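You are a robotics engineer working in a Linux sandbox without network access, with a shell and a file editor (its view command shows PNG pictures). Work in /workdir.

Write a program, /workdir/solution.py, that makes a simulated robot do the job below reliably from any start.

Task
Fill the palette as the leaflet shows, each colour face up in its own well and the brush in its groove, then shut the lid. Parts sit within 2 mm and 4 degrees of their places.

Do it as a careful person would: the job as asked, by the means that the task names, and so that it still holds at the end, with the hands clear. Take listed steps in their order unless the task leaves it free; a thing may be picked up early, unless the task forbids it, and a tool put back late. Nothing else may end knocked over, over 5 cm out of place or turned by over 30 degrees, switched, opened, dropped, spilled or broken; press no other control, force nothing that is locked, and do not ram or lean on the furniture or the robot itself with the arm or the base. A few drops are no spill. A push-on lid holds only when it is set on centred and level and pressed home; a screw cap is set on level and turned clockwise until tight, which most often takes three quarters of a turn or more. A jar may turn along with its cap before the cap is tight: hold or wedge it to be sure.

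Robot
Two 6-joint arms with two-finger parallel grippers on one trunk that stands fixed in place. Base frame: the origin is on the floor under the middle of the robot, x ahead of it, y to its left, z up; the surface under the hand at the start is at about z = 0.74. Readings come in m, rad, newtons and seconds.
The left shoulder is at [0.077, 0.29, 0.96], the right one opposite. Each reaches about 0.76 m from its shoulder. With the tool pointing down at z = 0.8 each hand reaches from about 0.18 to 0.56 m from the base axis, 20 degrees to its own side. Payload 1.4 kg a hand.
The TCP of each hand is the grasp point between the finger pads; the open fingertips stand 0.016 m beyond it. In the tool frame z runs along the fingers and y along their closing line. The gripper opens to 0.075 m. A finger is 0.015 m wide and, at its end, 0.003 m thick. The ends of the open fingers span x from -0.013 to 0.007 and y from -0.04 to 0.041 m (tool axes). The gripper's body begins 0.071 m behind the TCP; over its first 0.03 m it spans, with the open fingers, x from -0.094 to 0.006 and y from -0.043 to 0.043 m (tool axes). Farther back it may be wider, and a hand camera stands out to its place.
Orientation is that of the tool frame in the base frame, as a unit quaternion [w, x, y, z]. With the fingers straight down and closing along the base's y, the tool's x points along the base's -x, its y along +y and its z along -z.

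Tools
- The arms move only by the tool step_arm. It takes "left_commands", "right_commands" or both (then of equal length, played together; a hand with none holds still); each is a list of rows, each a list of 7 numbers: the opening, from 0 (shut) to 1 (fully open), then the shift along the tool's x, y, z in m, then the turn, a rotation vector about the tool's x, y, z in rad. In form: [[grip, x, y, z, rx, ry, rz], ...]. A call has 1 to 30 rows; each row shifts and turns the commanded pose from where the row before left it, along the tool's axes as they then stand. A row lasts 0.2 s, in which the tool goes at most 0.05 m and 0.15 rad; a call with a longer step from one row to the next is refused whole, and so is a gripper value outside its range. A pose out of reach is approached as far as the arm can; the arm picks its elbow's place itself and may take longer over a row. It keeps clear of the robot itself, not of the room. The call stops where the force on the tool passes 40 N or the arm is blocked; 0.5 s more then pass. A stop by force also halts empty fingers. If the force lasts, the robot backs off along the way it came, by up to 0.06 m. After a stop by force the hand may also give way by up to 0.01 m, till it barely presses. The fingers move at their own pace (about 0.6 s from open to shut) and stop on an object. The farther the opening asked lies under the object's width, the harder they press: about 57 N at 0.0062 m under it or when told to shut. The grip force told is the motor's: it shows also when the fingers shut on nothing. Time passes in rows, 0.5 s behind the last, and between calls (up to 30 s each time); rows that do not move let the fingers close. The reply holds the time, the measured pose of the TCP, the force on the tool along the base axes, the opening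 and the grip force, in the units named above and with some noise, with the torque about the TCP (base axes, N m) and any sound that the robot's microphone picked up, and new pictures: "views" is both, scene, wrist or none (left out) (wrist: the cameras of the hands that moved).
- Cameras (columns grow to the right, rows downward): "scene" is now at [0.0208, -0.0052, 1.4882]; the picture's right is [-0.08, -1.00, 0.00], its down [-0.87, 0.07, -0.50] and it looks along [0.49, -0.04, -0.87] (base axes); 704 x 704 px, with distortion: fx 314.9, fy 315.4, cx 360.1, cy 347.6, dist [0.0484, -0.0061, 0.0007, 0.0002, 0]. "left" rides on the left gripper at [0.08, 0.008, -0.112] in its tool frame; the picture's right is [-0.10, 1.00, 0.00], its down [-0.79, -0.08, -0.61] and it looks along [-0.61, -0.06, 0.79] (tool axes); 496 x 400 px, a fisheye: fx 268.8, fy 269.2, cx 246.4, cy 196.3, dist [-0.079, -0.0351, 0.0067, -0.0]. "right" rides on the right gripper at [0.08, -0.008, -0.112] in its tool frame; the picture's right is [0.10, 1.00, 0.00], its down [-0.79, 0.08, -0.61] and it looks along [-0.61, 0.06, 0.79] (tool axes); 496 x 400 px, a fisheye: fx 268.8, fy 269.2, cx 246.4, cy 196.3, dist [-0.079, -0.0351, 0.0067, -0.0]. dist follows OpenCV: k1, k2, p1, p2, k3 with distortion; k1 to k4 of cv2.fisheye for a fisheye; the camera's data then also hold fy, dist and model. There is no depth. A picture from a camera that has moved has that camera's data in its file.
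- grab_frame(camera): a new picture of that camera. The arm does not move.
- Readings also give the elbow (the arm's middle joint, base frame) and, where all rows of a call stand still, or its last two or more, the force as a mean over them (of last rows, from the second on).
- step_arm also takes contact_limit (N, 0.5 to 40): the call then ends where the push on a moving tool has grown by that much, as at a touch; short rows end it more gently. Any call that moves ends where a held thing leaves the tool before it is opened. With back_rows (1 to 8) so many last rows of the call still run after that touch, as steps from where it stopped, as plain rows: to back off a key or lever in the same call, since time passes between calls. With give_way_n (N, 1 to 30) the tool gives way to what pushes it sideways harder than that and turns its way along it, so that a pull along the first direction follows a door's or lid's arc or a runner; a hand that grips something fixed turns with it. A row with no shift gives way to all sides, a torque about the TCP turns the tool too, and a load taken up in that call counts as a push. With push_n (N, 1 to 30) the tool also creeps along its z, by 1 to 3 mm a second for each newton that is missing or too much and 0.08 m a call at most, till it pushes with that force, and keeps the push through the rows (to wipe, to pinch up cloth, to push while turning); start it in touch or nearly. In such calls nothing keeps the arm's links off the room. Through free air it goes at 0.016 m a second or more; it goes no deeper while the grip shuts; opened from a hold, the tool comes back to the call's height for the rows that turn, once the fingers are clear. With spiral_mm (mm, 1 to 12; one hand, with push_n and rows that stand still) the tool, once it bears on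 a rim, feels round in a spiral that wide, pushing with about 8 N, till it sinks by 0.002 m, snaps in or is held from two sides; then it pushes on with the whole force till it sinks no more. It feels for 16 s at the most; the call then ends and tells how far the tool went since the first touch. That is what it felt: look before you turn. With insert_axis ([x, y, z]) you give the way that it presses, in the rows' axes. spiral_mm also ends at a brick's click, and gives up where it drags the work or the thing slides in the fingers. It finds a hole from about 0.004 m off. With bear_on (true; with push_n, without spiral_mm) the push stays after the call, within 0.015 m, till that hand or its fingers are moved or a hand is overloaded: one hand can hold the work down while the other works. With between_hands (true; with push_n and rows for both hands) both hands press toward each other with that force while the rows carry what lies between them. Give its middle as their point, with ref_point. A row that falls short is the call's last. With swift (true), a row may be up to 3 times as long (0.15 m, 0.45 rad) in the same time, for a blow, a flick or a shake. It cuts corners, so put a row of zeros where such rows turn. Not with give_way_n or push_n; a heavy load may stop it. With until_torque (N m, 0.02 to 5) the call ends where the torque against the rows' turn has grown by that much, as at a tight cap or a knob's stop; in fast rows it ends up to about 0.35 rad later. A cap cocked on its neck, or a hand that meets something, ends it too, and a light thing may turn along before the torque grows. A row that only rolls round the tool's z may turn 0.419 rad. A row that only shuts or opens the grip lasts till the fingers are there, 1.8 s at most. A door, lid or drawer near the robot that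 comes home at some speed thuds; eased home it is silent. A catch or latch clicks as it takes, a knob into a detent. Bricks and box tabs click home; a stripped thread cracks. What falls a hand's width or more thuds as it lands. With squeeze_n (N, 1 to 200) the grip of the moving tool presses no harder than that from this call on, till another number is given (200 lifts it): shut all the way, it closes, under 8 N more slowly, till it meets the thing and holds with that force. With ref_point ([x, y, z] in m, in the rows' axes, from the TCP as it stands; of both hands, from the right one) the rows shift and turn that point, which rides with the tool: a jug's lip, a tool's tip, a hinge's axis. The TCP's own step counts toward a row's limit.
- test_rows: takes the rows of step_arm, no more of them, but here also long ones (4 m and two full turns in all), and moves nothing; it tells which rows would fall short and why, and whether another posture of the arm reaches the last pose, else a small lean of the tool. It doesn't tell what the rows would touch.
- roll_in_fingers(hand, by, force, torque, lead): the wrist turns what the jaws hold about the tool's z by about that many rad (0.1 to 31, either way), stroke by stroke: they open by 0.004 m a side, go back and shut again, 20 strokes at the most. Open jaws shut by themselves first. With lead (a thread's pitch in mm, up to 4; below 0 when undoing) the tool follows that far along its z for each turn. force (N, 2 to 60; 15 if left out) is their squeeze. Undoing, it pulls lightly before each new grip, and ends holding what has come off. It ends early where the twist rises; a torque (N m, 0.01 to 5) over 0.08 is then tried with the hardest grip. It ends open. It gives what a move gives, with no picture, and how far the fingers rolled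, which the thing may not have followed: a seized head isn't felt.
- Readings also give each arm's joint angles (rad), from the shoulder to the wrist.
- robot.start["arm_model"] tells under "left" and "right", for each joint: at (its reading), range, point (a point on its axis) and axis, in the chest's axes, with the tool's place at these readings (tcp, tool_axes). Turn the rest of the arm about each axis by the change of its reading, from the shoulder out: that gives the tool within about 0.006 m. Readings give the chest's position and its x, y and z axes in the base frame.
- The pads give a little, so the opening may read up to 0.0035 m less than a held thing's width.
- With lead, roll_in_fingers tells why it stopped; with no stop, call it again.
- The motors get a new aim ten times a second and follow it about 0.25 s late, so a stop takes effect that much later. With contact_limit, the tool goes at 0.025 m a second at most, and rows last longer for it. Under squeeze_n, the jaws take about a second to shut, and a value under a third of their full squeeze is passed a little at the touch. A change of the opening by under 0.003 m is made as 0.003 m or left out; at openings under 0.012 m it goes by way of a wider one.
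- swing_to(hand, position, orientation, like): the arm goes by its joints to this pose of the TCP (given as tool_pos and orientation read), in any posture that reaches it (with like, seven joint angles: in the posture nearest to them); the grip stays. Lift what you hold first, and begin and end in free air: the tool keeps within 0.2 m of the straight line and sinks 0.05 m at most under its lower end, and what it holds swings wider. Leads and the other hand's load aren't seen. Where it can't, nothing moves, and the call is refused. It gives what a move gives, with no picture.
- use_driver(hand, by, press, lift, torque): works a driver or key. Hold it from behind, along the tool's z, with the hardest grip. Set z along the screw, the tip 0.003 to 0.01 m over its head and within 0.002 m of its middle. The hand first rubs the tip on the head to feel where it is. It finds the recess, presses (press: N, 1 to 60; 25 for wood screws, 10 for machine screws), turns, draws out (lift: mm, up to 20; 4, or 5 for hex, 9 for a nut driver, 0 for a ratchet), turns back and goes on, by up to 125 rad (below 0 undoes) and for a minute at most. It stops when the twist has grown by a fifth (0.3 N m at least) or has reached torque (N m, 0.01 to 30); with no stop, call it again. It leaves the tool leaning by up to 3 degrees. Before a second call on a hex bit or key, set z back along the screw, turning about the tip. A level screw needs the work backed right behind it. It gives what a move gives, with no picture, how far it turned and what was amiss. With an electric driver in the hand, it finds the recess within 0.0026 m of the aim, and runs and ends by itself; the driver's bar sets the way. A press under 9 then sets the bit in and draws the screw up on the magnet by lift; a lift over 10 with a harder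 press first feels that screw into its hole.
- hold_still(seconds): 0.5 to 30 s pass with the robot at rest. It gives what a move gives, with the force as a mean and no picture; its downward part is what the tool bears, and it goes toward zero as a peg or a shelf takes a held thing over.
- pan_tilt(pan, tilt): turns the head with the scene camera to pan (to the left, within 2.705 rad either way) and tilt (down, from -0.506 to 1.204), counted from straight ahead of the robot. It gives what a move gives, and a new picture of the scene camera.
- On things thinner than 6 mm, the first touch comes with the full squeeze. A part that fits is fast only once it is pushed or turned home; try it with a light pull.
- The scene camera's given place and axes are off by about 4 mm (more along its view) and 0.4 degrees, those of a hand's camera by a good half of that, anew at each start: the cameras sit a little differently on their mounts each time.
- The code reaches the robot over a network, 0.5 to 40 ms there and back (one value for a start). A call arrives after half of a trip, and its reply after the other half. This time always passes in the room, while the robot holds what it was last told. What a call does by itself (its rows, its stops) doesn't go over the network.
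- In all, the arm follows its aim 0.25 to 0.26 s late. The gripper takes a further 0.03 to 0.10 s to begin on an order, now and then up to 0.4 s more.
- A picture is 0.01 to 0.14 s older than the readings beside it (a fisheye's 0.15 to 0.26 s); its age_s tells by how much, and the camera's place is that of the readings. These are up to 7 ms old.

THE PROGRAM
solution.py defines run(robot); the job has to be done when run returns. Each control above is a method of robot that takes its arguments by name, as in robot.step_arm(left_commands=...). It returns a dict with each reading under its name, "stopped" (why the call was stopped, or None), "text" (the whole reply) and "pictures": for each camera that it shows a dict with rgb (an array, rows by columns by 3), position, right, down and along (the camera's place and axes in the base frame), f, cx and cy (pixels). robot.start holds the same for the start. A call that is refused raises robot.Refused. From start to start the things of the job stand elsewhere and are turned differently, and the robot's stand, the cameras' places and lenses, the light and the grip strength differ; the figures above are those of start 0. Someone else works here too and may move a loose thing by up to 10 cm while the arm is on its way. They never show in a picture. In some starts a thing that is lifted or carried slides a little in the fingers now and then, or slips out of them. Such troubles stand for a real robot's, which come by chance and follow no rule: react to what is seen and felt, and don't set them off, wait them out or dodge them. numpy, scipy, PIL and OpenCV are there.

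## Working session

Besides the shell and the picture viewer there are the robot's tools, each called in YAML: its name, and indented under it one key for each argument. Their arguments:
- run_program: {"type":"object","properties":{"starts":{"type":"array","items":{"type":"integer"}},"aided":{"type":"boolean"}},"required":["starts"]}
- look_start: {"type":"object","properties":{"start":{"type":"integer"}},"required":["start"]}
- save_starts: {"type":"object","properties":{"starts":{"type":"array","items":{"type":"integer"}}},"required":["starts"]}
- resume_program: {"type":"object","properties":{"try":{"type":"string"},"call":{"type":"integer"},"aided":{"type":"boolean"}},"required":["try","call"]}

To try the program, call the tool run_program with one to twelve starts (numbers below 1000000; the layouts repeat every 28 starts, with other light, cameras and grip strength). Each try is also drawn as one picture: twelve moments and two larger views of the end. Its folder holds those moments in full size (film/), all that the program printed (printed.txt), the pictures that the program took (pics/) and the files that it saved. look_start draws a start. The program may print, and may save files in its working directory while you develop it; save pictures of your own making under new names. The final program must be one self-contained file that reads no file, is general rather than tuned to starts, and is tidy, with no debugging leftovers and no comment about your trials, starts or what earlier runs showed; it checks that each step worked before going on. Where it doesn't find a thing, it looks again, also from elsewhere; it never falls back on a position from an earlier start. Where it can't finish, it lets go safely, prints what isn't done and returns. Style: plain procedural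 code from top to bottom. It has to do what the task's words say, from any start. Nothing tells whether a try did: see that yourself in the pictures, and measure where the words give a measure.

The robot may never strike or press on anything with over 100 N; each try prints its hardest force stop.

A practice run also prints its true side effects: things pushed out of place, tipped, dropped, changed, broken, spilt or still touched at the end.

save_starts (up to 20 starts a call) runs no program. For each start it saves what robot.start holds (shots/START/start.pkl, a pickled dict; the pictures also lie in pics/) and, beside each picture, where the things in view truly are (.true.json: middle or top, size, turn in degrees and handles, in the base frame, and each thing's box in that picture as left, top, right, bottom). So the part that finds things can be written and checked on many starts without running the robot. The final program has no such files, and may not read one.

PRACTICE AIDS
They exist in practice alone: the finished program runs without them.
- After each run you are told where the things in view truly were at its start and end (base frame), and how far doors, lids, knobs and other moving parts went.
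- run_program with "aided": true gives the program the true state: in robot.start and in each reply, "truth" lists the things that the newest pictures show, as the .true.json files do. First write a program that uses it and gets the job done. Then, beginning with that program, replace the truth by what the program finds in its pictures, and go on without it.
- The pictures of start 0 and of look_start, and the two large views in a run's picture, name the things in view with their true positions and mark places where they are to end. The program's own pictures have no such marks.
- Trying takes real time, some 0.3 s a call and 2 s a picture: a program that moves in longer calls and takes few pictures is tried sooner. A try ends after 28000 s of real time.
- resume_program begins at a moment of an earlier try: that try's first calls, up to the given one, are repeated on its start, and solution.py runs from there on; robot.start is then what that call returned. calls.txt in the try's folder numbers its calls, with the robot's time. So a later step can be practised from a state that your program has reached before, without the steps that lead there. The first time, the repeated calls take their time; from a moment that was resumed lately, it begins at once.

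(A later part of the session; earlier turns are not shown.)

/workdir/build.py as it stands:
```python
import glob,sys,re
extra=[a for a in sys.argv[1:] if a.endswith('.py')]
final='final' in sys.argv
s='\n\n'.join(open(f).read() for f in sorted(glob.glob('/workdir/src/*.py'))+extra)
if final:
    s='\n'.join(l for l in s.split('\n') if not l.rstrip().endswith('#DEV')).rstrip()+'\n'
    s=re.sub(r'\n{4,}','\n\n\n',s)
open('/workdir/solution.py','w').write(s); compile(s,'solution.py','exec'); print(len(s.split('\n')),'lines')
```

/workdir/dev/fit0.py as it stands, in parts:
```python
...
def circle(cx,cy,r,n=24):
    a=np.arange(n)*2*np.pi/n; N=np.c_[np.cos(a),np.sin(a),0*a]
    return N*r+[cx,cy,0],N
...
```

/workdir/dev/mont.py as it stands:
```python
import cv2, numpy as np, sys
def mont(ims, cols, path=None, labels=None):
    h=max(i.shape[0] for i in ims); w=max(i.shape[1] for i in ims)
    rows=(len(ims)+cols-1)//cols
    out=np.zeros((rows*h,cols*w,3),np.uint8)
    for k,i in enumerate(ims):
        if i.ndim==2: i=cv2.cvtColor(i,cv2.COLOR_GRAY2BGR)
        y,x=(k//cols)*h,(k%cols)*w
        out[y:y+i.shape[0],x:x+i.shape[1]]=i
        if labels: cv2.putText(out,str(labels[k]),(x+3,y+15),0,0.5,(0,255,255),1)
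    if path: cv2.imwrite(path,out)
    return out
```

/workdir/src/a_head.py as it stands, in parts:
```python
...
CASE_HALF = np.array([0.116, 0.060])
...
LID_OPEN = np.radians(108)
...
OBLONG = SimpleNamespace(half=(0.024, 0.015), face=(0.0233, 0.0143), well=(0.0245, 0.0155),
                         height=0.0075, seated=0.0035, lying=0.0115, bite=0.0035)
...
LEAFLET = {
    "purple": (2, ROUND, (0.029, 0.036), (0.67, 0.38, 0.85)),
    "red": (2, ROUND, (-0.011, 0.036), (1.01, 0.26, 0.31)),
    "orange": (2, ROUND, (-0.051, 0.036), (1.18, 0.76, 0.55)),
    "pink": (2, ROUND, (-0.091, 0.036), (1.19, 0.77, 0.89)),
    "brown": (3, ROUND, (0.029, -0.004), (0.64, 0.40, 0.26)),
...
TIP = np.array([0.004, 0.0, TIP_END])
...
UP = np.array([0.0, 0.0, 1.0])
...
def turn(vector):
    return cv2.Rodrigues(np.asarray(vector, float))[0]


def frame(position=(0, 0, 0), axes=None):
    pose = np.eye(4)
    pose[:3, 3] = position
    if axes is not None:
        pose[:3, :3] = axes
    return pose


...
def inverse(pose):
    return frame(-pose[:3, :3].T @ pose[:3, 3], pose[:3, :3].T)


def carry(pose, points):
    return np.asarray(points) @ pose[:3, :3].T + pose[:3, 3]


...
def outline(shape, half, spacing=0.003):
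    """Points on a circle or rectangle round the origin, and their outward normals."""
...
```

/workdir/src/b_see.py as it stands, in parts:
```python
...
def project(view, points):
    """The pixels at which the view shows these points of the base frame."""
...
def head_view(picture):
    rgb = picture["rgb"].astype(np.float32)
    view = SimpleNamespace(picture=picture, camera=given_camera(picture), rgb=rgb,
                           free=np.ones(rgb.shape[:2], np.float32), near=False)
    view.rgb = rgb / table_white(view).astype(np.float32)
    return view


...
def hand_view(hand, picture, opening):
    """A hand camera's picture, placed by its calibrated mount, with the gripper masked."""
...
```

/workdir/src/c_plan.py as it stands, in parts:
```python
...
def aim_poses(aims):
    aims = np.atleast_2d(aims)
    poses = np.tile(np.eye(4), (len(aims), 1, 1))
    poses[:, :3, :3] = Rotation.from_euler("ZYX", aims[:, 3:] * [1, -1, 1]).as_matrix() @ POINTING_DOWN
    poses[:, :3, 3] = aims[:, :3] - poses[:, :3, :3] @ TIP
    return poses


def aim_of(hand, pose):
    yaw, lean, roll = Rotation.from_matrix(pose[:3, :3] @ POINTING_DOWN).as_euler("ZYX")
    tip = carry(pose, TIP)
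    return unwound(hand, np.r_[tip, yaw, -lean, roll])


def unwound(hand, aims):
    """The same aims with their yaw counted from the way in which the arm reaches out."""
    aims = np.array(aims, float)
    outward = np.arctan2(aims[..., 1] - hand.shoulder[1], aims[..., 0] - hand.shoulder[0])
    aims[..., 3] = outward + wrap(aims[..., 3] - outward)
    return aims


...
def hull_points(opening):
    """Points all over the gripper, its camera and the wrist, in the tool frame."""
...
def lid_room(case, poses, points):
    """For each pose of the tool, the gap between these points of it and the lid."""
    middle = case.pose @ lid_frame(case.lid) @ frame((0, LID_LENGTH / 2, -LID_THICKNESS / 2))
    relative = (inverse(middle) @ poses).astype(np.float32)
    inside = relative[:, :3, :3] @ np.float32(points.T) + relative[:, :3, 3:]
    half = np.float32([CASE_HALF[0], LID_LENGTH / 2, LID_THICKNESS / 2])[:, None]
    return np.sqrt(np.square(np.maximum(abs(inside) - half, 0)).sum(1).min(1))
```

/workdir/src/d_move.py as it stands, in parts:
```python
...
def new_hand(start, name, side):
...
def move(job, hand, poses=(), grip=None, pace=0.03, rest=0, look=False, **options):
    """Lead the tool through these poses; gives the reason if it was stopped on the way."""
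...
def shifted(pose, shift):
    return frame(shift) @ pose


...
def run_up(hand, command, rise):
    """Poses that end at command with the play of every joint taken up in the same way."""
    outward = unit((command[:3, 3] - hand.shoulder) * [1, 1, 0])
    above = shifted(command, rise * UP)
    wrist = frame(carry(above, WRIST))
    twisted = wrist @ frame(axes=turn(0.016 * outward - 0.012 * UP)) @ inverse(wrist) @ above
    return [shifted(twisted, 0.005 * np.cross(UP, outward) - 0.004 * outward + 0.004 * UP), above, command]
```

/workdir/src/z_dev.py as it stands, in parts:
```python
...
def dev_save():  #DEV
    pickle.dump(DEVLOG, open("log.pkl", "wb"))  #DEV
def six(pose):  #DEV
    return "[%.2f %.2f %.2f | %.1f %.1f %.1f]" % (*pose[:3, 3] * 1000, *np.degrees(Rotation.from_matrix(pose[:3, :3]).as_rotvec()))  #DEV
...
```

run_program:
  starts: [1]
  aided: true

```text
start 1: the program ran to its end; ended at 127 s after 78 calls; force stops 0; side effects: none; picture: runs/007_start1/film.png
truly, at the start (base frame, m): palette case middle [0.466, -0.015, 0.745], turned -85.0 degrees; round colour pan middle [0.418, 0.297, 0.748], turned -88.0 degrees; round colour pan middle [0.497, -0.292, 0.748], turned -90.0 degrees; round colour pan middle [0.488, 0.231, 0.748], turned -88.0 degrees; round colour pan middle [0.423, 0.161, 0.748], turned -88.0 degrees; round colour pan middle [0.42, 0.229, 0.748], turned -88.0 degrees; round colour pan middle [0.486, 0.299, 0.748], turned -88.0 degrees; round colour pan middle [0.497, -0.225, 0.748], turned -90.0 degrees; round colour pan middle [0.491, 0.163, 0.748], turned -88.0 degrees; oblong powder pan middle [0.428, -0.395, 0.748], turned -90.0 degrees; oblong powder pan middle [0.497, -0.38, 0.748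], turned -90.0 degrees; double-ended brush middle [0.427, -0.267, 0.756], turned -90.0 degrees; pressed pan tray middle [0.454, 0.23, 0.745], turned -88.0 degrees; palette lid middle [0.557, -0.007, 0.81], turned to 108.4 degrees (shut 0.0, open 108.0); pan and brush tray middle [0.463, -0.31, 0.748], turned -90.0 degrees; face cloth middle [0.496, 0.466, 0.758], its own corners [[0.594, 0.554, 0.756], [0.405, 0.555, 0.747], [0.396, 0.403, 0.747], [0.594, 0.376, 0.751]], 39% lying open
truly, at the end (base frame, m): palette case middle [0.467, -0.016, 0.745], turned -85.0 degrees; round colour pan middle [0.497, -0.292, 0.748], turned -90.0 degrees; round colour pan middle [0.498, -0.002, 0.753], turned -100.0 degrees; round colour pan middle [0.423, 0.161, 0.748], turned -88.0 degrees; round colour pan middle [0.453, 0.075, 0.75], turned -107.0 degrees; round colour pan middle [0.497, -0.225, 0.748], turned -90.0 degrees; round colour pan middle [0.491, 0.163, 0.748], turned -88.0 degrees; oblong powder pan middle [0.428, -0.395, 0.748], turned -90.0 degrees; oblong powder pan middle [0.497, -0.38, 0.748], turned -90.0 degrees; double-ended brush middle [0.427, -0.267, 0.756], turned -90.0 degrees; palette lid middle [0.559, -0.007, 0.81], turned to 110.0 degrees (shut 0.0, open 108.0); pressed pan tray middle [0.454, 0.23, 0.745], turned -88.0 degrees; pan and brush tray middle [0.463, -0.31, 0.748], turned -90.0 degrees
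truly, parts that move: palette lid turns from 0 (shut) to 108 (open) degrees: 108.4 at the start, 108.4 to 110 on the way, 110 at the end
 0.011 off [-0.02 -0.16 10.47 | 0.2 -0.5 0.3] 0.88 [-0.90 -0.01 -0.55 | 0.1 -0.1 -0.1] 1.00
#40 down off [0.15 -0.33 8.64 | 0.1 -0.7 0.3] 0.88 [-0.97 -0.03 -0.44 | -0.1 0.2 -0.1] 1.00 [-0.6  0.1  1.2]
#41 down off [-0.27 -0.23 5.99 | 0.1 -1.0 0.4] 0.87 [-0.79 -0.04 -0.71 | -0.2 0.1 -0.1] 1.00 [0.  0.  2.2]
#42 down off [-0.22 -0.26 5.95 | 0.2 -0.9 0.4] 0.88 [-0.78 -0.06 -0.71 | -0.1 0.2 -0.1] 1.00 [-0.1 -0.4  3.1]
#43 down off [-0.46 -0.25 6.32 | 0.1 -0.6 0.4] 0.88 [-1.01 -0.04 -0.33 | -0.2 0.5 -0.1] 1.00 [-1.6  1.2  2.4]
#44 down off [-0.32 -0.24 6.13 | 0.3 -0.7 0.4] 0.87 [-0.92 -0.03 -0.47 | -0.0 0.4 -0.1] 1.00 [ 1.4 -0.7  3.8]
#45 open [0.15 -0.06 1.70 | -0.1 -0.1 0.1] 1.0
#46 up [-0.01 -0.03 1.94 | -0.1 0.1 0.0] 1.0
#47 red spot 0.90 1.00 [-2.66 -3.93 -6.93 | 1.7 2.2 -0.0]
#48 z 0.012 off [-3.62 4.47 10.67 | -0.4 0.9 -0.1] q [-1.19 -6.76 -6.37 | 1.8 2.0 -0.0] 1.00
#49 z 0.004 off [0.99 -1.04 5.53 | -0.0 -0.2 -0.2] q [-0.63 -6.67 -6.13 | 1.7 1.9 -0.0] 0.98
#50 z 0 off [0.40 -0.90 0.35 | 0.4 -0.1 -0.1] q [-0.20 -6.12 -6.46 | 1.3 1.7 -0.0] 1.00
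#51 shut 0.031 [-1.11 -0.19 -0.17 | -0.5 0.2 -0.1] 1.0
#52 lifted 0.031 [-1.25 -0.10 -0.28 | -0.2 0.9 -0.1] 1.00
#53 held [0.46 -0.45 -1.46 | 0.0 0.3 -0.1] 1.00
#53 spot 0.72322786
#54 hover 0.015 off [-0.05 -1.77 14.61 | -0.1 0.1 -0.4] 0.84 [1.42 -0.44 -2.05 | -0.3 0.0 -0.1] 1.00
#55 hover 0.011 off [-1.73 -0.64 12.95 | -0.2 -0.2 -0.1] 0.83 [0.70 -0.45 -1.55 | -0.3 0.2 -0.1] 1.00
#56 hover 0.011 off [1.07 0.28 11.54 | 0.2 0.1 -0.2] 0.84 [0.28 -0.45 -1.30 | -0.2 0.4 -0.1] 1.00
#57 hover 0.011 off [0.50 1.45 10.24 | 0.1 -0.1 0.2] 0.83 [0.49 -0.40 -1.40 | -0.0 0.3 -0.1] 1.00
#58 hover 0.011 off [-0.42 0.88 12.81 | 0.0 0.4 -0.1] 0.84 [-0.47 -0.36 -0.78 | -0.1 0.8 -0.1] 1.00
#59 hover 0.011 off [-2.78 -0.20 8.31 | 0.3 0.5 0.0] 0.84 [-0.54 -0.32 -0.70 | 0.1 0.7 -0.1] 1.00
#60 down off [-1.83 -0.19 5.16 | 0.1 -0.1 0.0] 0.82 [1.00 -0.52 -1.71 | -0.2 -0.1 -0.1] 1.00 [-0.9  1.9  0.3]
#61 down off [-1.52 -0.40 5.31 | 0.0 -0.1 0.0] 0.83 [0.74 -0.47 -1.57 | -0.2 -0.1 -0.1] 1.00 [-1.3  1.3  0.6]
#62 down off [-0.96 -0.84 5.50 | 0.2 -0.1 0.0] 0.84 [0.33 -0.41 -1.35 | 0.0 0.2 -0.1] 1.00 [-1.8  1.3  0.5]
#63 down off [-1.05 -1.28 6.29 | -0.0 0.2 0.1] 0.84 [-1.00 -0.25 -0.51 | -0.0 0.8 -0.1] 1.00 [-0.6  1.6  2. ]
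#64 down off [0.69 -1.52 5.22 | -0.0 -0.5 0.1] 0.84 [0.66 -0.44 -1.59 | -0.1 0.1 -0.1] 1.00 [-2.1  0.8  3.4]
#65 open [3.44 -0.92 4.03 | 0.1 -0.2 0.1] 0.15625
#66 up [-18.99 -0.47 13.42 | -0.7 2.1 0.0] 0.45454545454545453
```

```bash
cd /workdir && cat runs/007_start1/printed.txt | cut -c1-220 | head -60; ls runs/007_start1/pics | wc -l; cat > dev/show.py <<'EOF'
import pickle,json,time,sys,glob
sys.path.insert(0,'/workdir/dev')
from mont import mont
exec('\n'.join(open(f).read() for f in sorted(glob.glob('/workdir/src/*.py'))))
np.set_printoptions(suppress=True,linewidth=200)
def parts_(): return {n:SimpleNamespace(name=n,step=v[0],shape=v[1],well=v[2],colour=v[3],placed=False) for n,v in LEAFLET.items()}
def load(run):
    L=pickle.load(open(glob.glob(f'/workdir/runs/{run}*/log.pkl')[0],'rb')); return L
def getview(L,n):
    e=[e for e in L if e['kind']=='view' and e['n']==n][0]; p=dict(e['picture']); p['rgb']=cv2.imdecode(p['rgb'],1)
    if e['hand']=='scene': return head_view(p)
    return hand_view(SimpleNamespace(mount=e['mount'],given_mount=e['given_mount'],white=e['white']),p,e['op'])
def draw(L,n,zoom=2,crop=None,over=True):
    v=getview(L,n); im=cv2.resize(v.picture['rgb'][...,::-1],None,fx=zoom,fy=zoom,interpolation=cv2.INTER_CUBIC); P=parts_()
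    def dots(pts,c):
        for u in project(v,pts):
            if np.abs(u).max()<3000: cv2.circle(im,tuple(np.round(((u+.5)*zoom-.5)*8).astype(int)),6,c,-1,shift=3)
    if over:
      for e in L:
        if e.get('n')==n and e['kind']=='case':
            for p in P.values(): dots(carry(e['pose'],outline(p.shape,p.shape.well)[0]+[*p.well,0]),(0,255,0))
            dots(carry(e['pose'],outline(OBLONG,CASE_HALF,.005)[0]),(0,255,0))
        if e.get('n')==n and e['kind']=='part':
            s=P[e['name']].shape; dots(carry(e['pose'],outline(s,s.face)[0]),(255,255,0))
    if crop:
        c=project(v,carry(v.tool,[TIP]))[0]; x,y=int((c[0]-crop[0])*zoom),int((c[1]-crop[1])*zoom); im=im[max(y,0):y+2*crop[1]*zoom,max(x,0):x+2*crop[0]*zoom]
    return im
if __name__=='__main__':
    L=load(sys.argv[1]); ns=eval(sys.argv[2]); z=int(sys.argv[3]) if len(sys.argv)>3 else 1; crop=eval(sys.argv[4]) if len(sys.argv)>4 else None
    ims=[draw(L,n,z,crop,len(sys.argv)<6) for n in ns]
    mont(ims,min(len(ims),max(1,2000//ims[0].shape[1])),'/workdir/view/a.png',list(ns))
EOF
python dev/show.py 007 "[32,33,39,42,46,51,57,63,66]" 4 "(80,55)"
```

```text
#2 mount [1.77 -2.16 -1.02 | -0.0 -0.0 -0.0] 0.8584905660377359
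#3 spot 0.7940241
#4 lean 0 z 0.012 corner mm [-92.79 -37.45  22.42] back z 22.78 sh 0.88 read z 0.7885 [-1.5  1.8  0.2]
#5 lean 0 z 0.004 corner mm [-94.75 -45.49   5.35] back z 5.42 sh 0.83 read z 0.7716 [0.5 0.2 0. ]
#6 lean 0 z 0.001 corner mm [-94.48 -45.34   3.51] back z 3.59 sh 0.84 read z 0.7696 [0.5 0.5 0.7]
#7 lean 0 z -0.001 corner mm [-94.06 -45.69   1.98] back z 2.04 sh 0.84 read z 0.7681 [-0.2  0.4  0.6]
#8 lean 0 z -0.003 corner mm [-94.05 -45.71   1.99] back z 2.06 sh 0.84 read z 0.7680 [-0.7  0.4  1.1]
#9 lean 0 z -0.005 corner mm [-94.02 -45.7    1.94] back z 2.01 sh 0.84 read z 0.7679 [-0.6  0.6  2.4]
#10 lean 0 z -0.007 corner mm [-94.04 -45.69   1.95] back z 2.02 sh 0.84 read z 0.7678 [-3.7  2.4  3.4]
#11 spot 0.58269083
#12 lean 0.35 z 0.012 corner mm [-97.85 -48.21  15.44] back z 19.09 sh 0.90 read z 0.7796 [-0.2  0.2  0. ]
#13 lean 0.35 z 0.004 corner mm [-94.43 -43.73   3.34] back z 7.07 sh 0.89 read z 0.7677 [ 1.1  0.8 -0.1]
#14 lean 0.35 z 0.001 corner mm [-93.69 -42.83   1.92] back z 5.70 sh 0.89 read z 0.7661 [0.4 0.3 1.2]
#15 lean 0.35 z -0.001 corner mm [-93.69 -42.83   1.91] back z 5.68 sh 0.89 read z 0.7660 [-0.2  0.8  2.2]
#16 lean 0.35 z -0.003 corner mm [-93.73 -42.88   1.96] back z 5.73 sh 0.89 read z 0.7658 [-1.6  1.1  4.3]
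#17 lean 0.35 z -0.005 corner mm [-93.73 -42.85   1.93] back z 5.70 sh 0.90 read z 0.7658 [-0.8  1.2  5.1]
#18 lean 0.35 z -0.007 corner mm [-93.73 -42.82   1.91] back z 5.69 sh 0.88 read z 0.7657 [-1.8  0.9  6.5]
#19 spot 0.36035693
#20 lean 0.6 z 0.012 corner mm [-95.33 -42.82  15.58] back z 21.69 sh 0.90 read z 0.7771 [-1.2 -0.3  0. ]
#21 lean 0.6 z 0.004 corner mm [-96.7  -45.47   2.03] back z 8.02 sh 0.91 read z 0.7634 [-1.1  0.4  2. ]
#22 lean 0.6 z 0.001 corner mm [-96.69 -45.41   1.99] back z 7.98 sh 0.90 read z 0.7633 [-1.4  1.5  3.4]
#23 lean 0.6 z -0.001 corner mm [-96.68 -45.41   1.97] back z 7.97 sh 0.90 read z 0.7632 [-3.2  0.6  5.2]
#24 lean 0.6 z -0.003 corner mm [-96.73 -45.58   2.01] back z 8.02 sh 0.90 read z 0.7630 [-3.3  3.4  5.8]
#25 lean 0.6 z -0.005 corner mm [-96.75 -45.48   1.99] back z 8.00 sh 0.90 read z 0.7630 [-3.3  3.4  8.9]
#26 lean 0.6 z -0.007 corner mm [-96.74 -45.52   2.01] back z 8.02 sh 0.90 read z 0.7629 [-4.6  3.5  9.3]
#27 green spot 0.97 1.00 [-6.14 -4.47 -1.06 | 1.1 2.5 0.0]
#28 z 0.012 off [-3.59 4.28 12.55 | -0.1 0.6 -0.3] q [-5.11 -7.01 -0.89 | 1.0 2.2 -0.0] 1.00
#29 z 0.004 off [-0.13 -0.89 2.57 | -0.1 0.1 0.2] q [-4.32 -7.09 -1.03 | 1.0 2.2 -0.0] 1.00
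#30 z 0 off [0.22 -0.98 1.81 | -0.2 0.1 0.2] q [-4.25 -7.14 -0.80 | 1.1 2.1 -0.0] 1.00
#31 shut 0.031 [-0.92 -0.03 -0.49 | 0.3 -0.1 -0.1] 1.0
#32 lifted 0.031 [-1.09 0.02 -0.24 | 0.2 0.2 -0.1] 1.00
#33 held [-0.97 -0.04 -0.43 | 0.2 0.0 -0.1] 1.00
#33 spot 0.77086437
#34 hover 0.015 off [-0.76 -0.20 15.33 | -0.2 0.3 -0.8] 0.88 [-0.85 -0.06 -0.67 | -0.2 -0.1 -0.1] 1.00
#35 hover 0.011 off [-0.82 -0.66 11.13 | -0.1 -0.3 -0.2] 0.88 [-0.96 -0.03 -0.49 | -0.1 -0.0 -0.1] 1.00
#36 hover 0.011 off [0.26 1.39 12.54 | 0.4 -0.5 0.5] 0.88 [-0.86 -0.06 -0.67 | -0.1 -0.3 -0.1] 1.00
#37 hover 0.011 off [-1.00 -0.04 9.83 | 0.4 -0.2 0.1] 0.87 [-0.77 -0.07 -0.76 | -0.0 -0.4 -0.1] 1.00
#38 hover 0.011 off [-0.33 -0.72 13.17 | -0.1 0.5 -0.5] 0.88 [-0.95 -0.02 -0.50 | 0.0 0.1 -0.1] 1.00
#39 hover 0.011 off [-0.02 -0.16 10.47 | 0.2 -0.5 0.3] 0.88 [-0.90 -0.01 -0.55 | 0.1 -0.1 -0.1] 1.00
#40 down off [0.15 -0.33 8.64 | 0.1 -0.7 0.3] 0.88 [-0.97 -0.03 -0.44 | -0.1 0.2 -0.1] 1.00 [-0.6  0.1  1.2]
#41 down off [-0.27 -0.23 5.99 | 0.1 -1.0 0.4] 0.87 [-0.79 -0.04 -0.71 | -0.2 0.1 -0.1] 1.00 [0.  0.  2.2]
#42 down off [-0.22 -0.26 5.95 | 0.2 -0.9 0.4] 0.88 [-0.78 -0.06 -0.71 | -0.1 0.2 -0.1] 1.00 [-0.1 -0.4  3.1]
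#43 down off [-0.46 -0.25 6.32 | 0.1 -0.6 0.4] 0.88 [-1.01 -0.04 -0.33 | -0.2 0.5 -0.1] 1.00 [-1.6  1.2  2.4]
#44 down off [-0.32 -0.24 6.13 | 0.3 -0.7 0.4] 0.87 [-0.92 -0.03 -0.47 | -0.0 0.4 -0.1] 1.00 [ 1.4 -0.7  3.8]
#45 open [0.15 -0.06 1.70 | -0.1 -0.1 0.1] 1.0
#46 up [-0.01 -0.03 1.94 | -0.1 0.1 0.0] 1.0
#47 red spot 0.90 1.00 [-2.66 -3.93 -6.93 | 1.7 2.2 -0.0]
#48 z 0.012 off [-3.62 4.47 10.67 | -0.4 0.9 -0.1] q [-1.19 -6.76 -6.37 | 1.8 2.0 -0.0] 1.00
#49 z 0.004 off [0.99 -1.04 5.53 | -0.0 -0.2 -0.2] q [-0.63 -6.67 -6.13 | 1.7 1.9 -0.0] 0.98
#50 z 0 off [0.40 -0.90 0.35 | 0.4 -0.1 -0.1] q [-0.20 -6.12 -6.46 | 1.3 1.7 -0.0] 1.00
#51 shut 0.031 [-1.11 -0.19 -0.17 | -0.5 0.2 -0.1] 1.0
#52 lifted 0.031 [-1.25 -0.10 -0.28 | -0.2 0.9 -0.1] 1.00
#53 held [0.46 -0.45 -1.46 | 0.0 0.3 -0.1] 1.00
#53 spot 0.72322786
#54 hover 0.015 off [-0.05 -1.77 14.61 | -0.1 0.1 -0.4] 0.84 [1.42 -0.44 -2.05 | -0.3 0.0 -0.1] 1.00
#55 hover 0.011 off [-1.73 -0.64 12.95 | -0.2 -0.2 -0.1] 0.83 [0.70 -0.45 -1.55 | -0.3 0.2 -0.1] 1.00
#56 hover 0.011 off [1.07 0.28 11.54 | 0.2 0.1 -0.2] 0.84 [0.28 -0.45 -1.30 | -0.2 0.4 -0.1] 1.00
#57 hover 0.011 off [0.50 1.45 10.24 | 0.1 -0.1 0.2] 0.83 [0.49 -0.40 -1.40 | -0.0 0.3 -0.1] 1.00
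#58 hover 0.011 off [-0.42 0.88 12.81 | 0.0 0.4 -0.1] 0.84 [-0.47 -0.36 -0.78 | -0.1 0.8 -0.1] 1.00
#59 hover 0.011 off [-2.78 -0.20 8.31 | 0.3 0.5 0.0] 0.84 [-0.54 -0.32 -0.70 | 0.1 0.7 -0.1] 1.00
140
```

View /workdir/view/a.png

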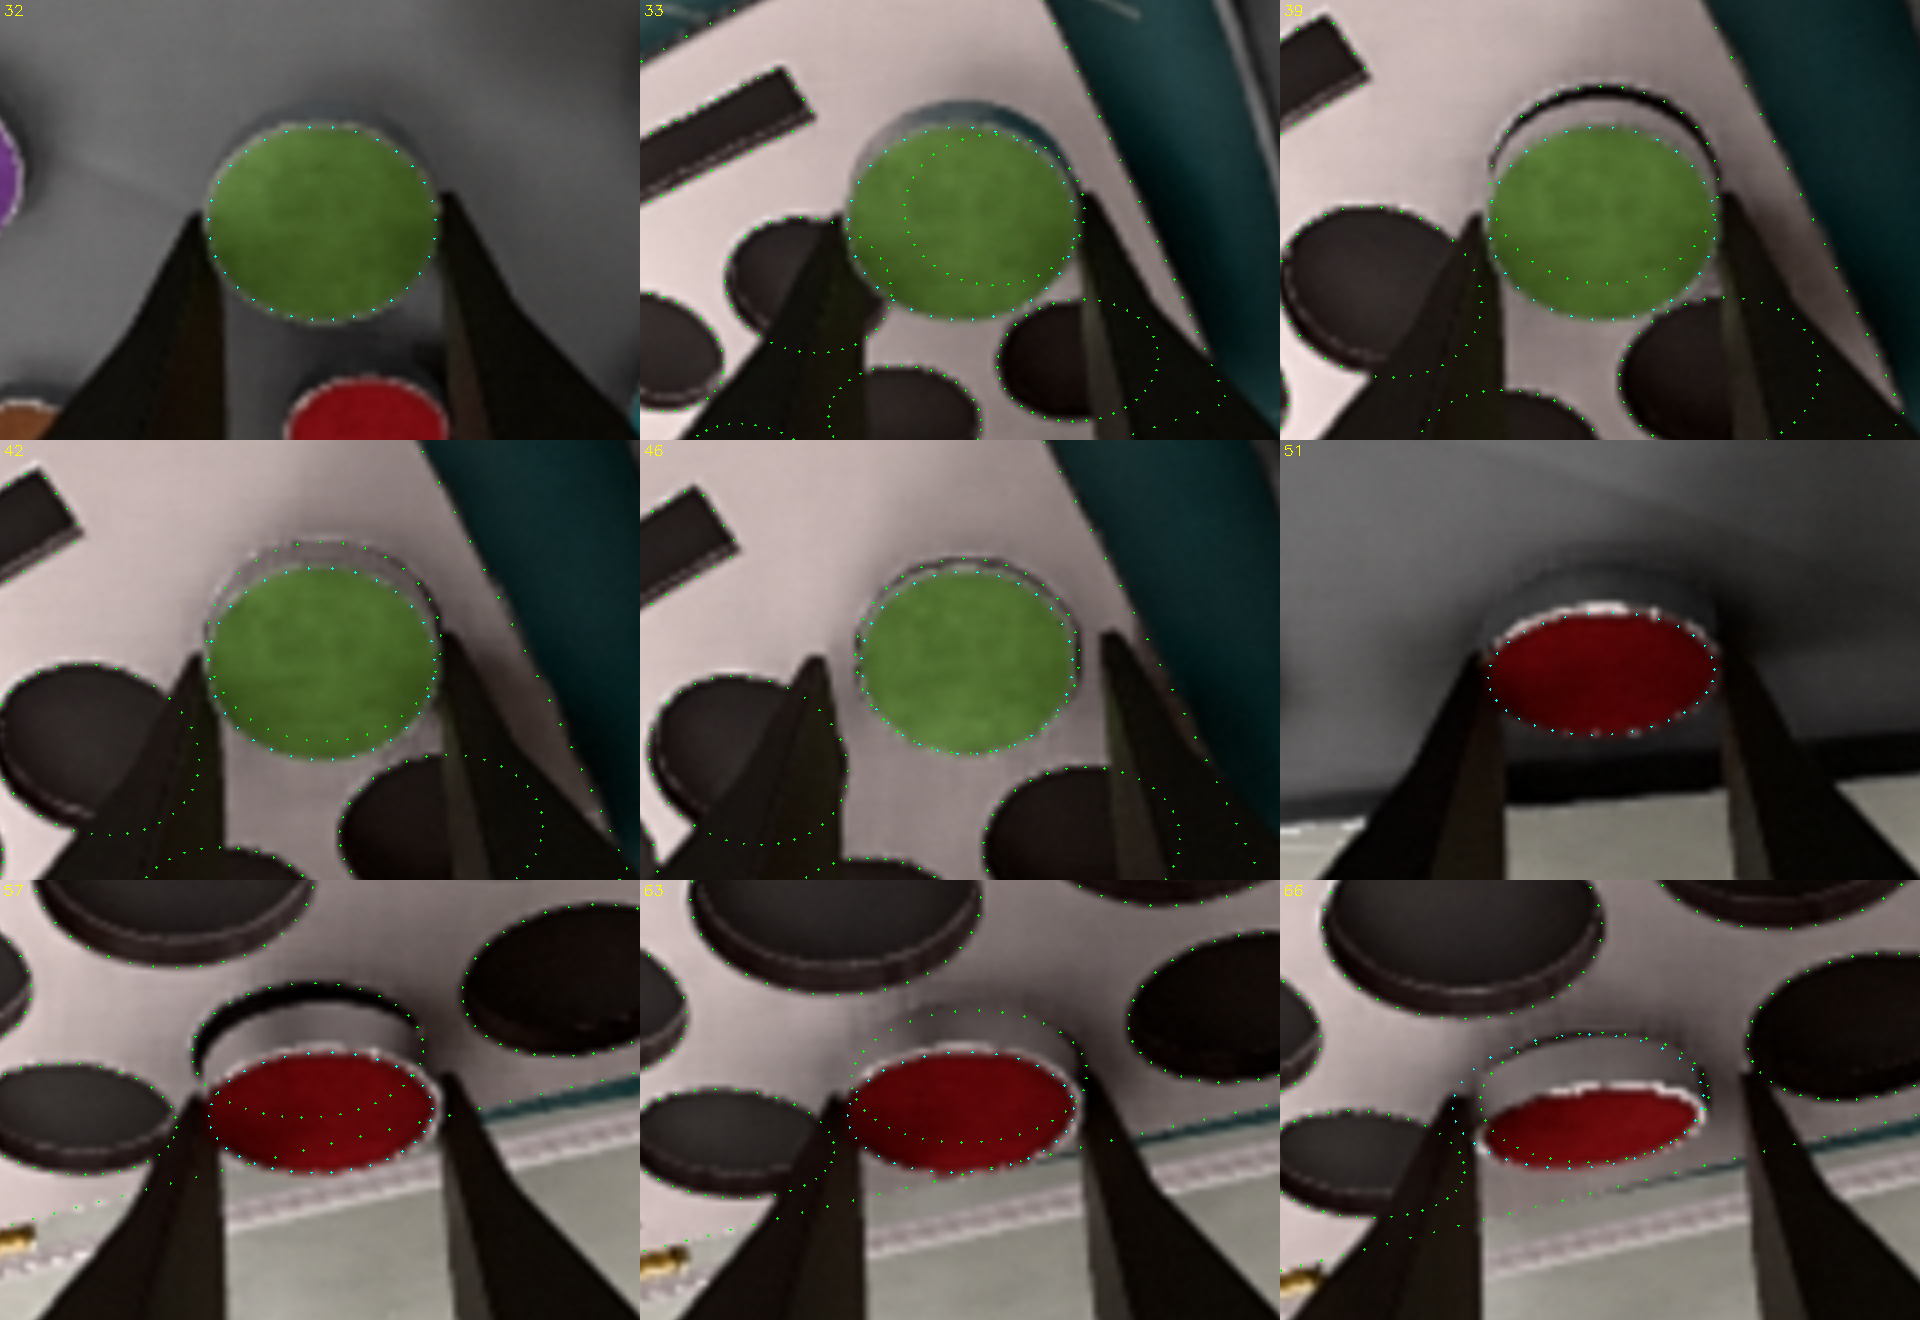

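```bash
cd /workdir && cat > dev/a8.py <<'EOF'
from show import *
L=load('007')
n=0
for i,e in enumerate(L):
    if e['kind']=='call': c=e
    if e['kind']=='view' and (27<=e['n']<=44 or e['n']>=53):
        v=getview(L,e['n']); cs=[x for x in L if x['kind']=='case' and x['n']==e['n']]
        d=inverse(frame(c['cmd'][:3,3]))@v.tool@frame(axes=c['cmd'][:3,:3].T)
        print(e['n'],'cmd',(c['cmd'][:3,3]*1000).round(1),'read-cmd',six(d),'case',six(cs[0]['pose']) if cs else '')
# lid clearance in the red attempts
for n in (55,59,64):
    v=getview(L,n); cs=[x for x in L if x['kind']=='case' and x['n']==n][0]
    print(lid_room(SimpleNamespace(pose=cs['pose'],lid=LID_OPEN),v.tool[None],hull_points(.032)))
print([e for e in L if e['kind']=='call'][40]['text'][:1500])
EOF
python dev/a8.py; python dev/show.py 007 "[53,59,64,66]" 2
```

```text
27 cmd [428.  236.  807.2] read-cmd [-1.65 0.48 0.00 | 0.4 0.1 -0.0] case 
28 cmd [424.  230.8 772.9] read-cmd [-3.65 2.01 0.98 | 0.2 0.4 -0.3] case 
29 cmd [427.  226.8 764.2] read-cmd [-2.92 1.02 -0.63 | 0.1 0.4 -0.1] case 
30 cmd [427.  227.7 761.6] read-cmd [-2.55 0.01 1.38 | -0.1 0.5 0.1] case 
31 cmd [427.  227.7 761.6] read-cmd [-1.53 0.48 -0.24 | 0.1 0.2 0.0] case 
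32 cmd [427.  227.7 796.6] read-cmd [-1.73 0.28 -4.07 | 0.2 0.4 0.0] case 
33 cmd [431.3  79.7 806.7] read-cmd [-0.19 0.21 0.07 | 0.0 -0.1 0.4] case [459.90 -13.84 748.52 | -0.2 2.4 -86.9]
34 cmd [456.6  74.4 776.8] read-cmd [-0.02 0.44 2.32 | 0.2 0.1 -0.4] case [461.02 -13.66 750.39 | -0.2 2.2 -86.8]
35 cmd [457.3  74.5 772.4] read-cmd [-0.73 -1.19 2.65 | -0.1 -0.2 -0.5] case [461.37 -14.92 750.69 | -0.1 2.1 -86.8]
36 cmd [458.3  74.8 772.2] read-cmd [-0.04 0.60 4.24 | 0.1 0.1 -0.1] case [460.95 -14.39 750.63 | -0.8 2.7 -86.9]
37 cmd [457.6  73.6 770.7] read-cmd [-0.74 0.97 3.72 | 0.4 0.2 -0.0] case [461.23 -14.36 751.20 | -1.0 2.9 -86.9]
38 cmd [458.6  73.3 771.8] read-cmd [-0.65 1.08 5.50 | 0.3 0.0 -0.5] case [461.82 -13.51 751.06 | -0.8 2.7 -86.8]
39 cmd [459.1  74.  769.7] read-cmd [-0.58 -0.17 5.80 | 0.3 0.3 -0.2] case [461.79 -14.69 751.87 | -1.3 3.1 -86.9]
40 cmd [459.   74.  767.7] read-cmd [-0.15 0.47 5.65 | 0.3 0.2 -0.1] case [462.10 -13.80 751.53 | -1.6 3.5 -86.8]
41 cmd [458.9  74.1 765.7] read-cmd [-0.59 0.95 5.48 | 0.3 0.2 -0.1] case [462.16 -13.64 751.74 | -1.8 3.6 -86.8]
42 cmd [458.7  74.1 763.7] read-cmd [-0.58 0.60 7.37 | 0.3 0.2 -0.2] case [461.97 -13.94 751.68 | -1.8 3.6 -86.8]
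43 cmd [458.6  74.1 761.7] read-cmd [-0.42 0.55 9.29 | 0.3 0.2 -0.2] case [462.01 -13.95 751.61 | -1.8 3.6 -86.9]
44 cmd [458.5  74.2 759.7] read-cmd [-0.30 0.69 11.15 | 0.3 0.1 -0.2] case [462.02 -13.77 751.51 | -1.7 3.6 -86.8]
53 cmd [472.4   5.5 807.1] read-cmd [0.32 1.91 0.15 | 0.0 0.0 0.3] case [465.19 -12.92 748.05 | 0.7 2.5 -86.1]
54 cmd [497.8  -1.3 775.1] read-cmd [0.97 1.20 1.61 | 0.1 0.2 0.0] case [467.20 -12.23 749.20 | 0.7 2.2 -86.0]
55 cmd [498.1   0.5 771.6] read-cmd [-0.90 -0.18 2.66 | -0.1 0.0 -0.1] case [466.42 -13.18 748.88 | 0.6 2.4 -86.0]
56 cmd [500.    0.8 769.6] read-cmd [0.67 0.20 3.19 | -0.0 -0.1 -0.4] case [466.48 -12.72 749.16 | 0.6 2.4 -86.0]
57 cmd [498.8   0.8 769.1] read-cmd [0.84 0.70 2.44 | -0.1 -0.1 -0.2] case [466.08 -13.54 749.02 | 0.6 2.4 -86.1]
58 cmd [498.1  -0.5 769.8] read-cmd [1.35 0.99 3.54 | -0.0 -0.2 -0.4] case [465.84 -13.86 748.90 | 0.6 2.4 -86.2]
59 cmd [498.2  -1.4 767.9] read-cmd [-1.17 1.20 1.04 | 0.2 0.4 -0.3] case [465.97 -14.08 749.10 | 0.6 2.4 -86.1]
60 cmd [498.1  -1.4 765.9] read-cmd [-1.42 1.62 0.96 | 0.3 0.5 -0.3] case [466.22 -13.99 749.13 | 0.6 2.4 -86.1]
61 cmd [498.1  -1.3 763.9] read-cmd [-0.82 1.50 2.92 | 0.3 0.4 -0.3] case [466.31 -13.68 749.11 | 0.6 2.4 -86.1]
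62 cmd [498.   -1.2 761.9] read-cmd [-0.03 0.66 5.00 | 0.1 0.2 -0.3] case [466.27 -13.79 749.26 | 0.6 2.4 -86.1]
63 cmd [498.   -1.2 759.9] read-cmd [1.21 0.17 6.57 | -0.1 -0.0 -0.3] case [466.44 -13.37 748.95 | 0.6 2.4 -86.1]
64 cmd [498.   -1.1 757.9] read-cmd [1.06 -0.23 8.50 | -0.1 -0.0 -0.3] case [466.18 -13.64 748.88 | 0.6 2.4 -86.1]
65 cmd [498.   -1.1 757.9] read-cmd [1.36 -0.27 8.59 | -0.1 -0.2 -0.3] case [465.92 -13.95 749.01 | 0.6 2.4 -86.1]
66 cmd [498.   -1.1 777.9] read-cmd [-3.13 2.77 -10.45 | 0.8 1.0 -0.2] case [466.14 -14.12 749.39 | 0.6 2.3 -86.1]
[0.00889447]
[0.00436302]
[0.00270288]
time_s: 71.5
left_tool_pos: [0.4567, 0.0745, 0.7789]
left_orientation: [-0.018, 0.175, 0.984, 0.009]
left_ft_force: [-0.1, 0.0, -0.4]
left_mean force: [1.01, -0.81, 1.37]
left_ft_torque: [0.02, 0.01, -0.03]
left_opening: 0.031
left_gripper_force: 14.9
left_joint angles: [0.504, 1.159, 0.0, 0.845, 1.178, 1.576, 0.154]
left_elbow: [0.2891, 0.1729, 1.066]
right_tool_pos: [0.2531, -0.4508, 0.9451]
right_orientation: [0.002, 0.247, 0.969, 0.0]
right_ft_force: [-0.1, -0.3, -0.3]
right_mean force: [-0.48, -0.11, -0.1]
right_ft_torque: [0.03, 0.02, -0.04]
right_opening: 0.0751
right_gripper_force: 0.1
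right_joint angles: [-0.639, 0.07, 0.0, 1.892, 1.178, 1.569, -0.14]
right_elbow: [0.0909, -0.323, 1.2229]
left joints allow a turn about the tool's z of: [2.269, -1.92]
chest position: [0.0001, -0.0, 0.9598]
chest axes: [[1.0, 0.0, 0.0], [0.0, 1.0, 0.0], [0.0, 0.0, 1.0]]
head pan, tilt: [0.0, 1.0]
```

View /workdir/view/a.png

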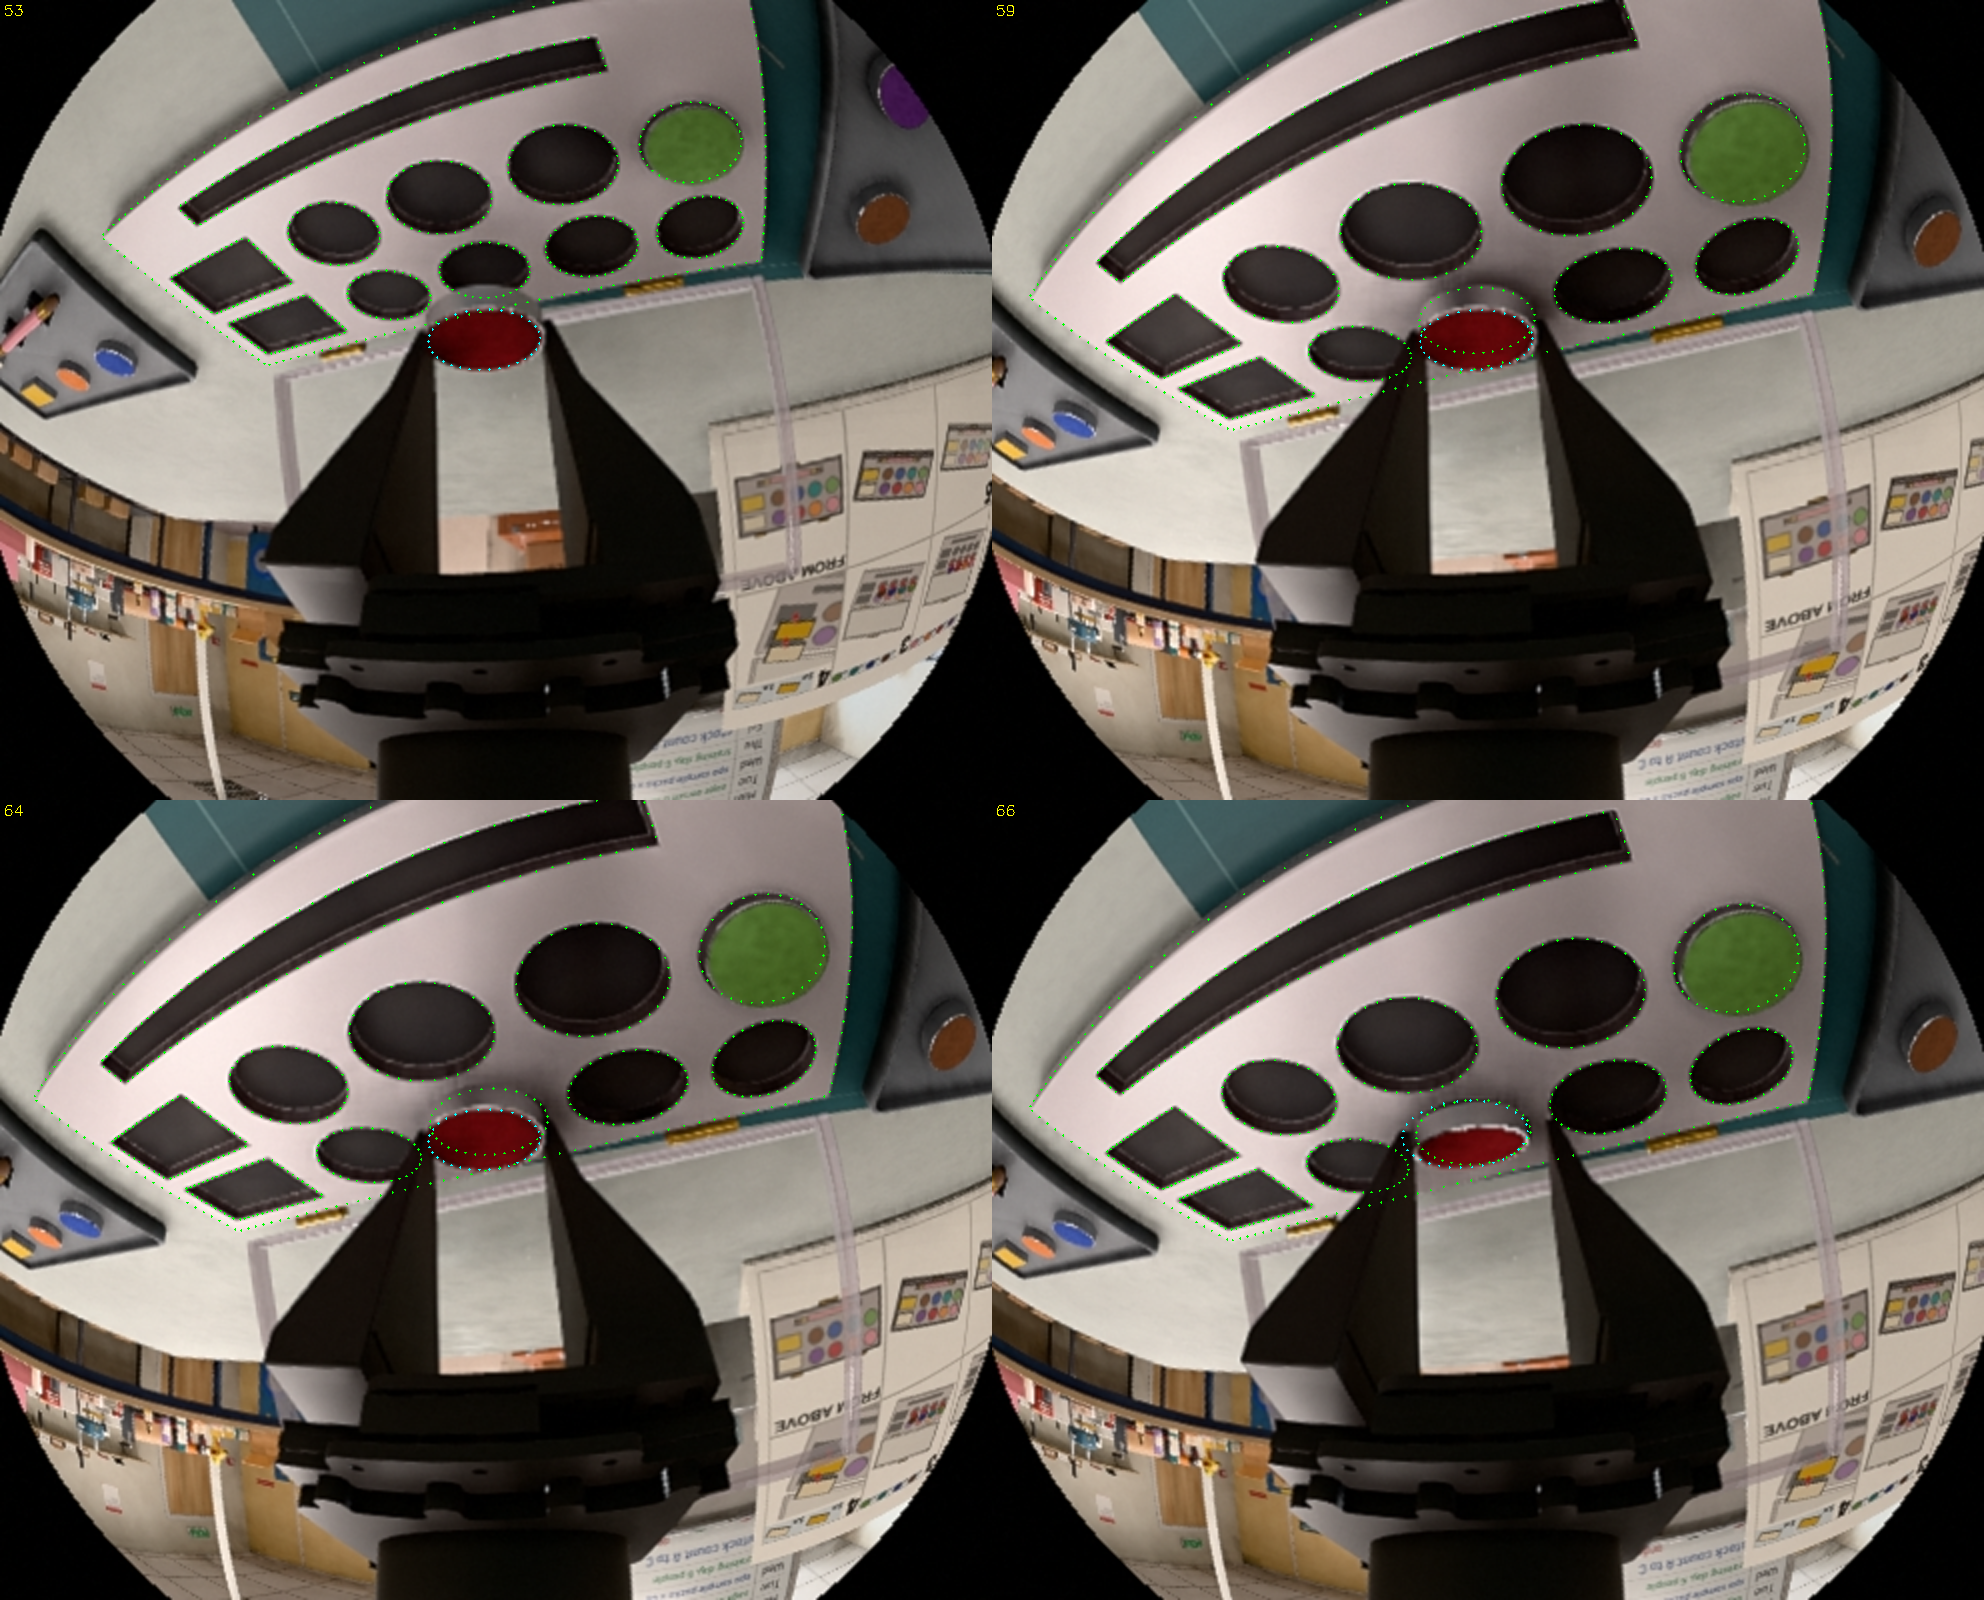

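```bash
cd /workdir
cat > dev/x2.py <<'EOF'
def run(robot):
    try: exp(robot)
    finally: dev_save()
def goto(job,hand,aim,**k):
    a=aim_of(hand,hand.command); b=unwound(hand,aim); n=int(max(np.linalg.norm(b[:3]-a[:3])/.04,np.abs(b[3:]-a[3:]).max()/.13))+1
    return move(job,hand,aim_poses(np.linspace(a,b,n+1)[1:]),pace=.049,**k)
def line(a,b,step):
    n=int(np.linalg.norm(b[:3,3]-a[:3,3])/step)+1; d=inverse(a)@b; w=Rotation.from_matrix(d[:3,:3]).as_rotvec()
    return [a@frame(d[:3,3]*i/n,turn(w*i/n)) for i in range(1,n+1)]
def exp(robot):
    job=SimpleNamespace(robot=robot); h=L=new_hand(robot.start,'left',1); R=new_hand(robot.start,'right',-1)
    goto(job,R,[.25,-.45,.93,-.5,0,0]); goto(job,L,[.35,.25,.9,0,0,0])
    goto(job,h,[.53,.25,.80,.3,.44,0],rest=3); base=h.command; rng=np.random.default_rng(0)
    def trial(name,f,n=8):
        E=[]
        for i in range(n):
            c=shifted(base,rng.normal(size=3)*.0007); f(c); E.append((h.reading[:3,3]-c[:3,3])*1000)
        E=np.array(E); print(name,'mean',E.mean(0).round(2),'sd',E.std(0).round(2),'z',E[:,2].round(1),'x',E[:,0].round(1))
    trial('fast',lambda c:move(job,h,run_up(h,c,.01),pace=.015,rest=2))
    for st in (.003,.0015,.0007):
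        def f(c):
            a,b,c=run_up(h,c,.01); move(job,h,[a,b]+line(b,c,st),pace=.015,rest=2)
        trial('slow%g'%st,f)
    def f(c):
        a,b,c=run_up(h,c,.01); move(job,h,[a]+line(a,c,.001),pace=.015,rest=2)
    trial('diag',f)
    def f(c):
        a=shifted(c,[-.007,.005,.012]); move(job,h,[a]+line(a,c,.001),pace=.015,rest=2)
    trial('diag2',f)
    def f(c):
        a,b,c=run_up(h,c,.01); move(job,h,[a,b]+[c@inverse(frame())if 0 else shifted(c,UP*.01*.65**k) for k in range(1,9)]+[c],pace=.015,rest=2)
    trial('exp',f)
    def f(c):
        move(job,h,[shifted(c,np.array([np.cos(k*1.9),np.sin(k*1.9),np.cos(k*2.6)])*.006*(1-k/20)) for k in range(20)]+[c],pace=.03,rest=2)
    trial('dither',f)
    move(job,h,run_up(h,base,.01),pace=.015)
    for i in range(6): move(job,h,rest=1+i*2); print('rest',((h.reading[:3,3]-base[:3,3])*1000).round(1))
    for ax,name in ((-UP,'down'),(np.eye(3)[0],'x'),(np.eye(3)[1],'y')):
        p0=h.reading[:3,3].copy(); out=[]
        for i in range(20):
            move(job,h,[shifted(h.command,ax*.0005)],rest=1); out.append((h.reading[:3,3]-p0)*1000)
        print(name); print(np.array(out).T.round(1))
EOF
python build.py dev/x2.py
```

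```text
691 lines
```

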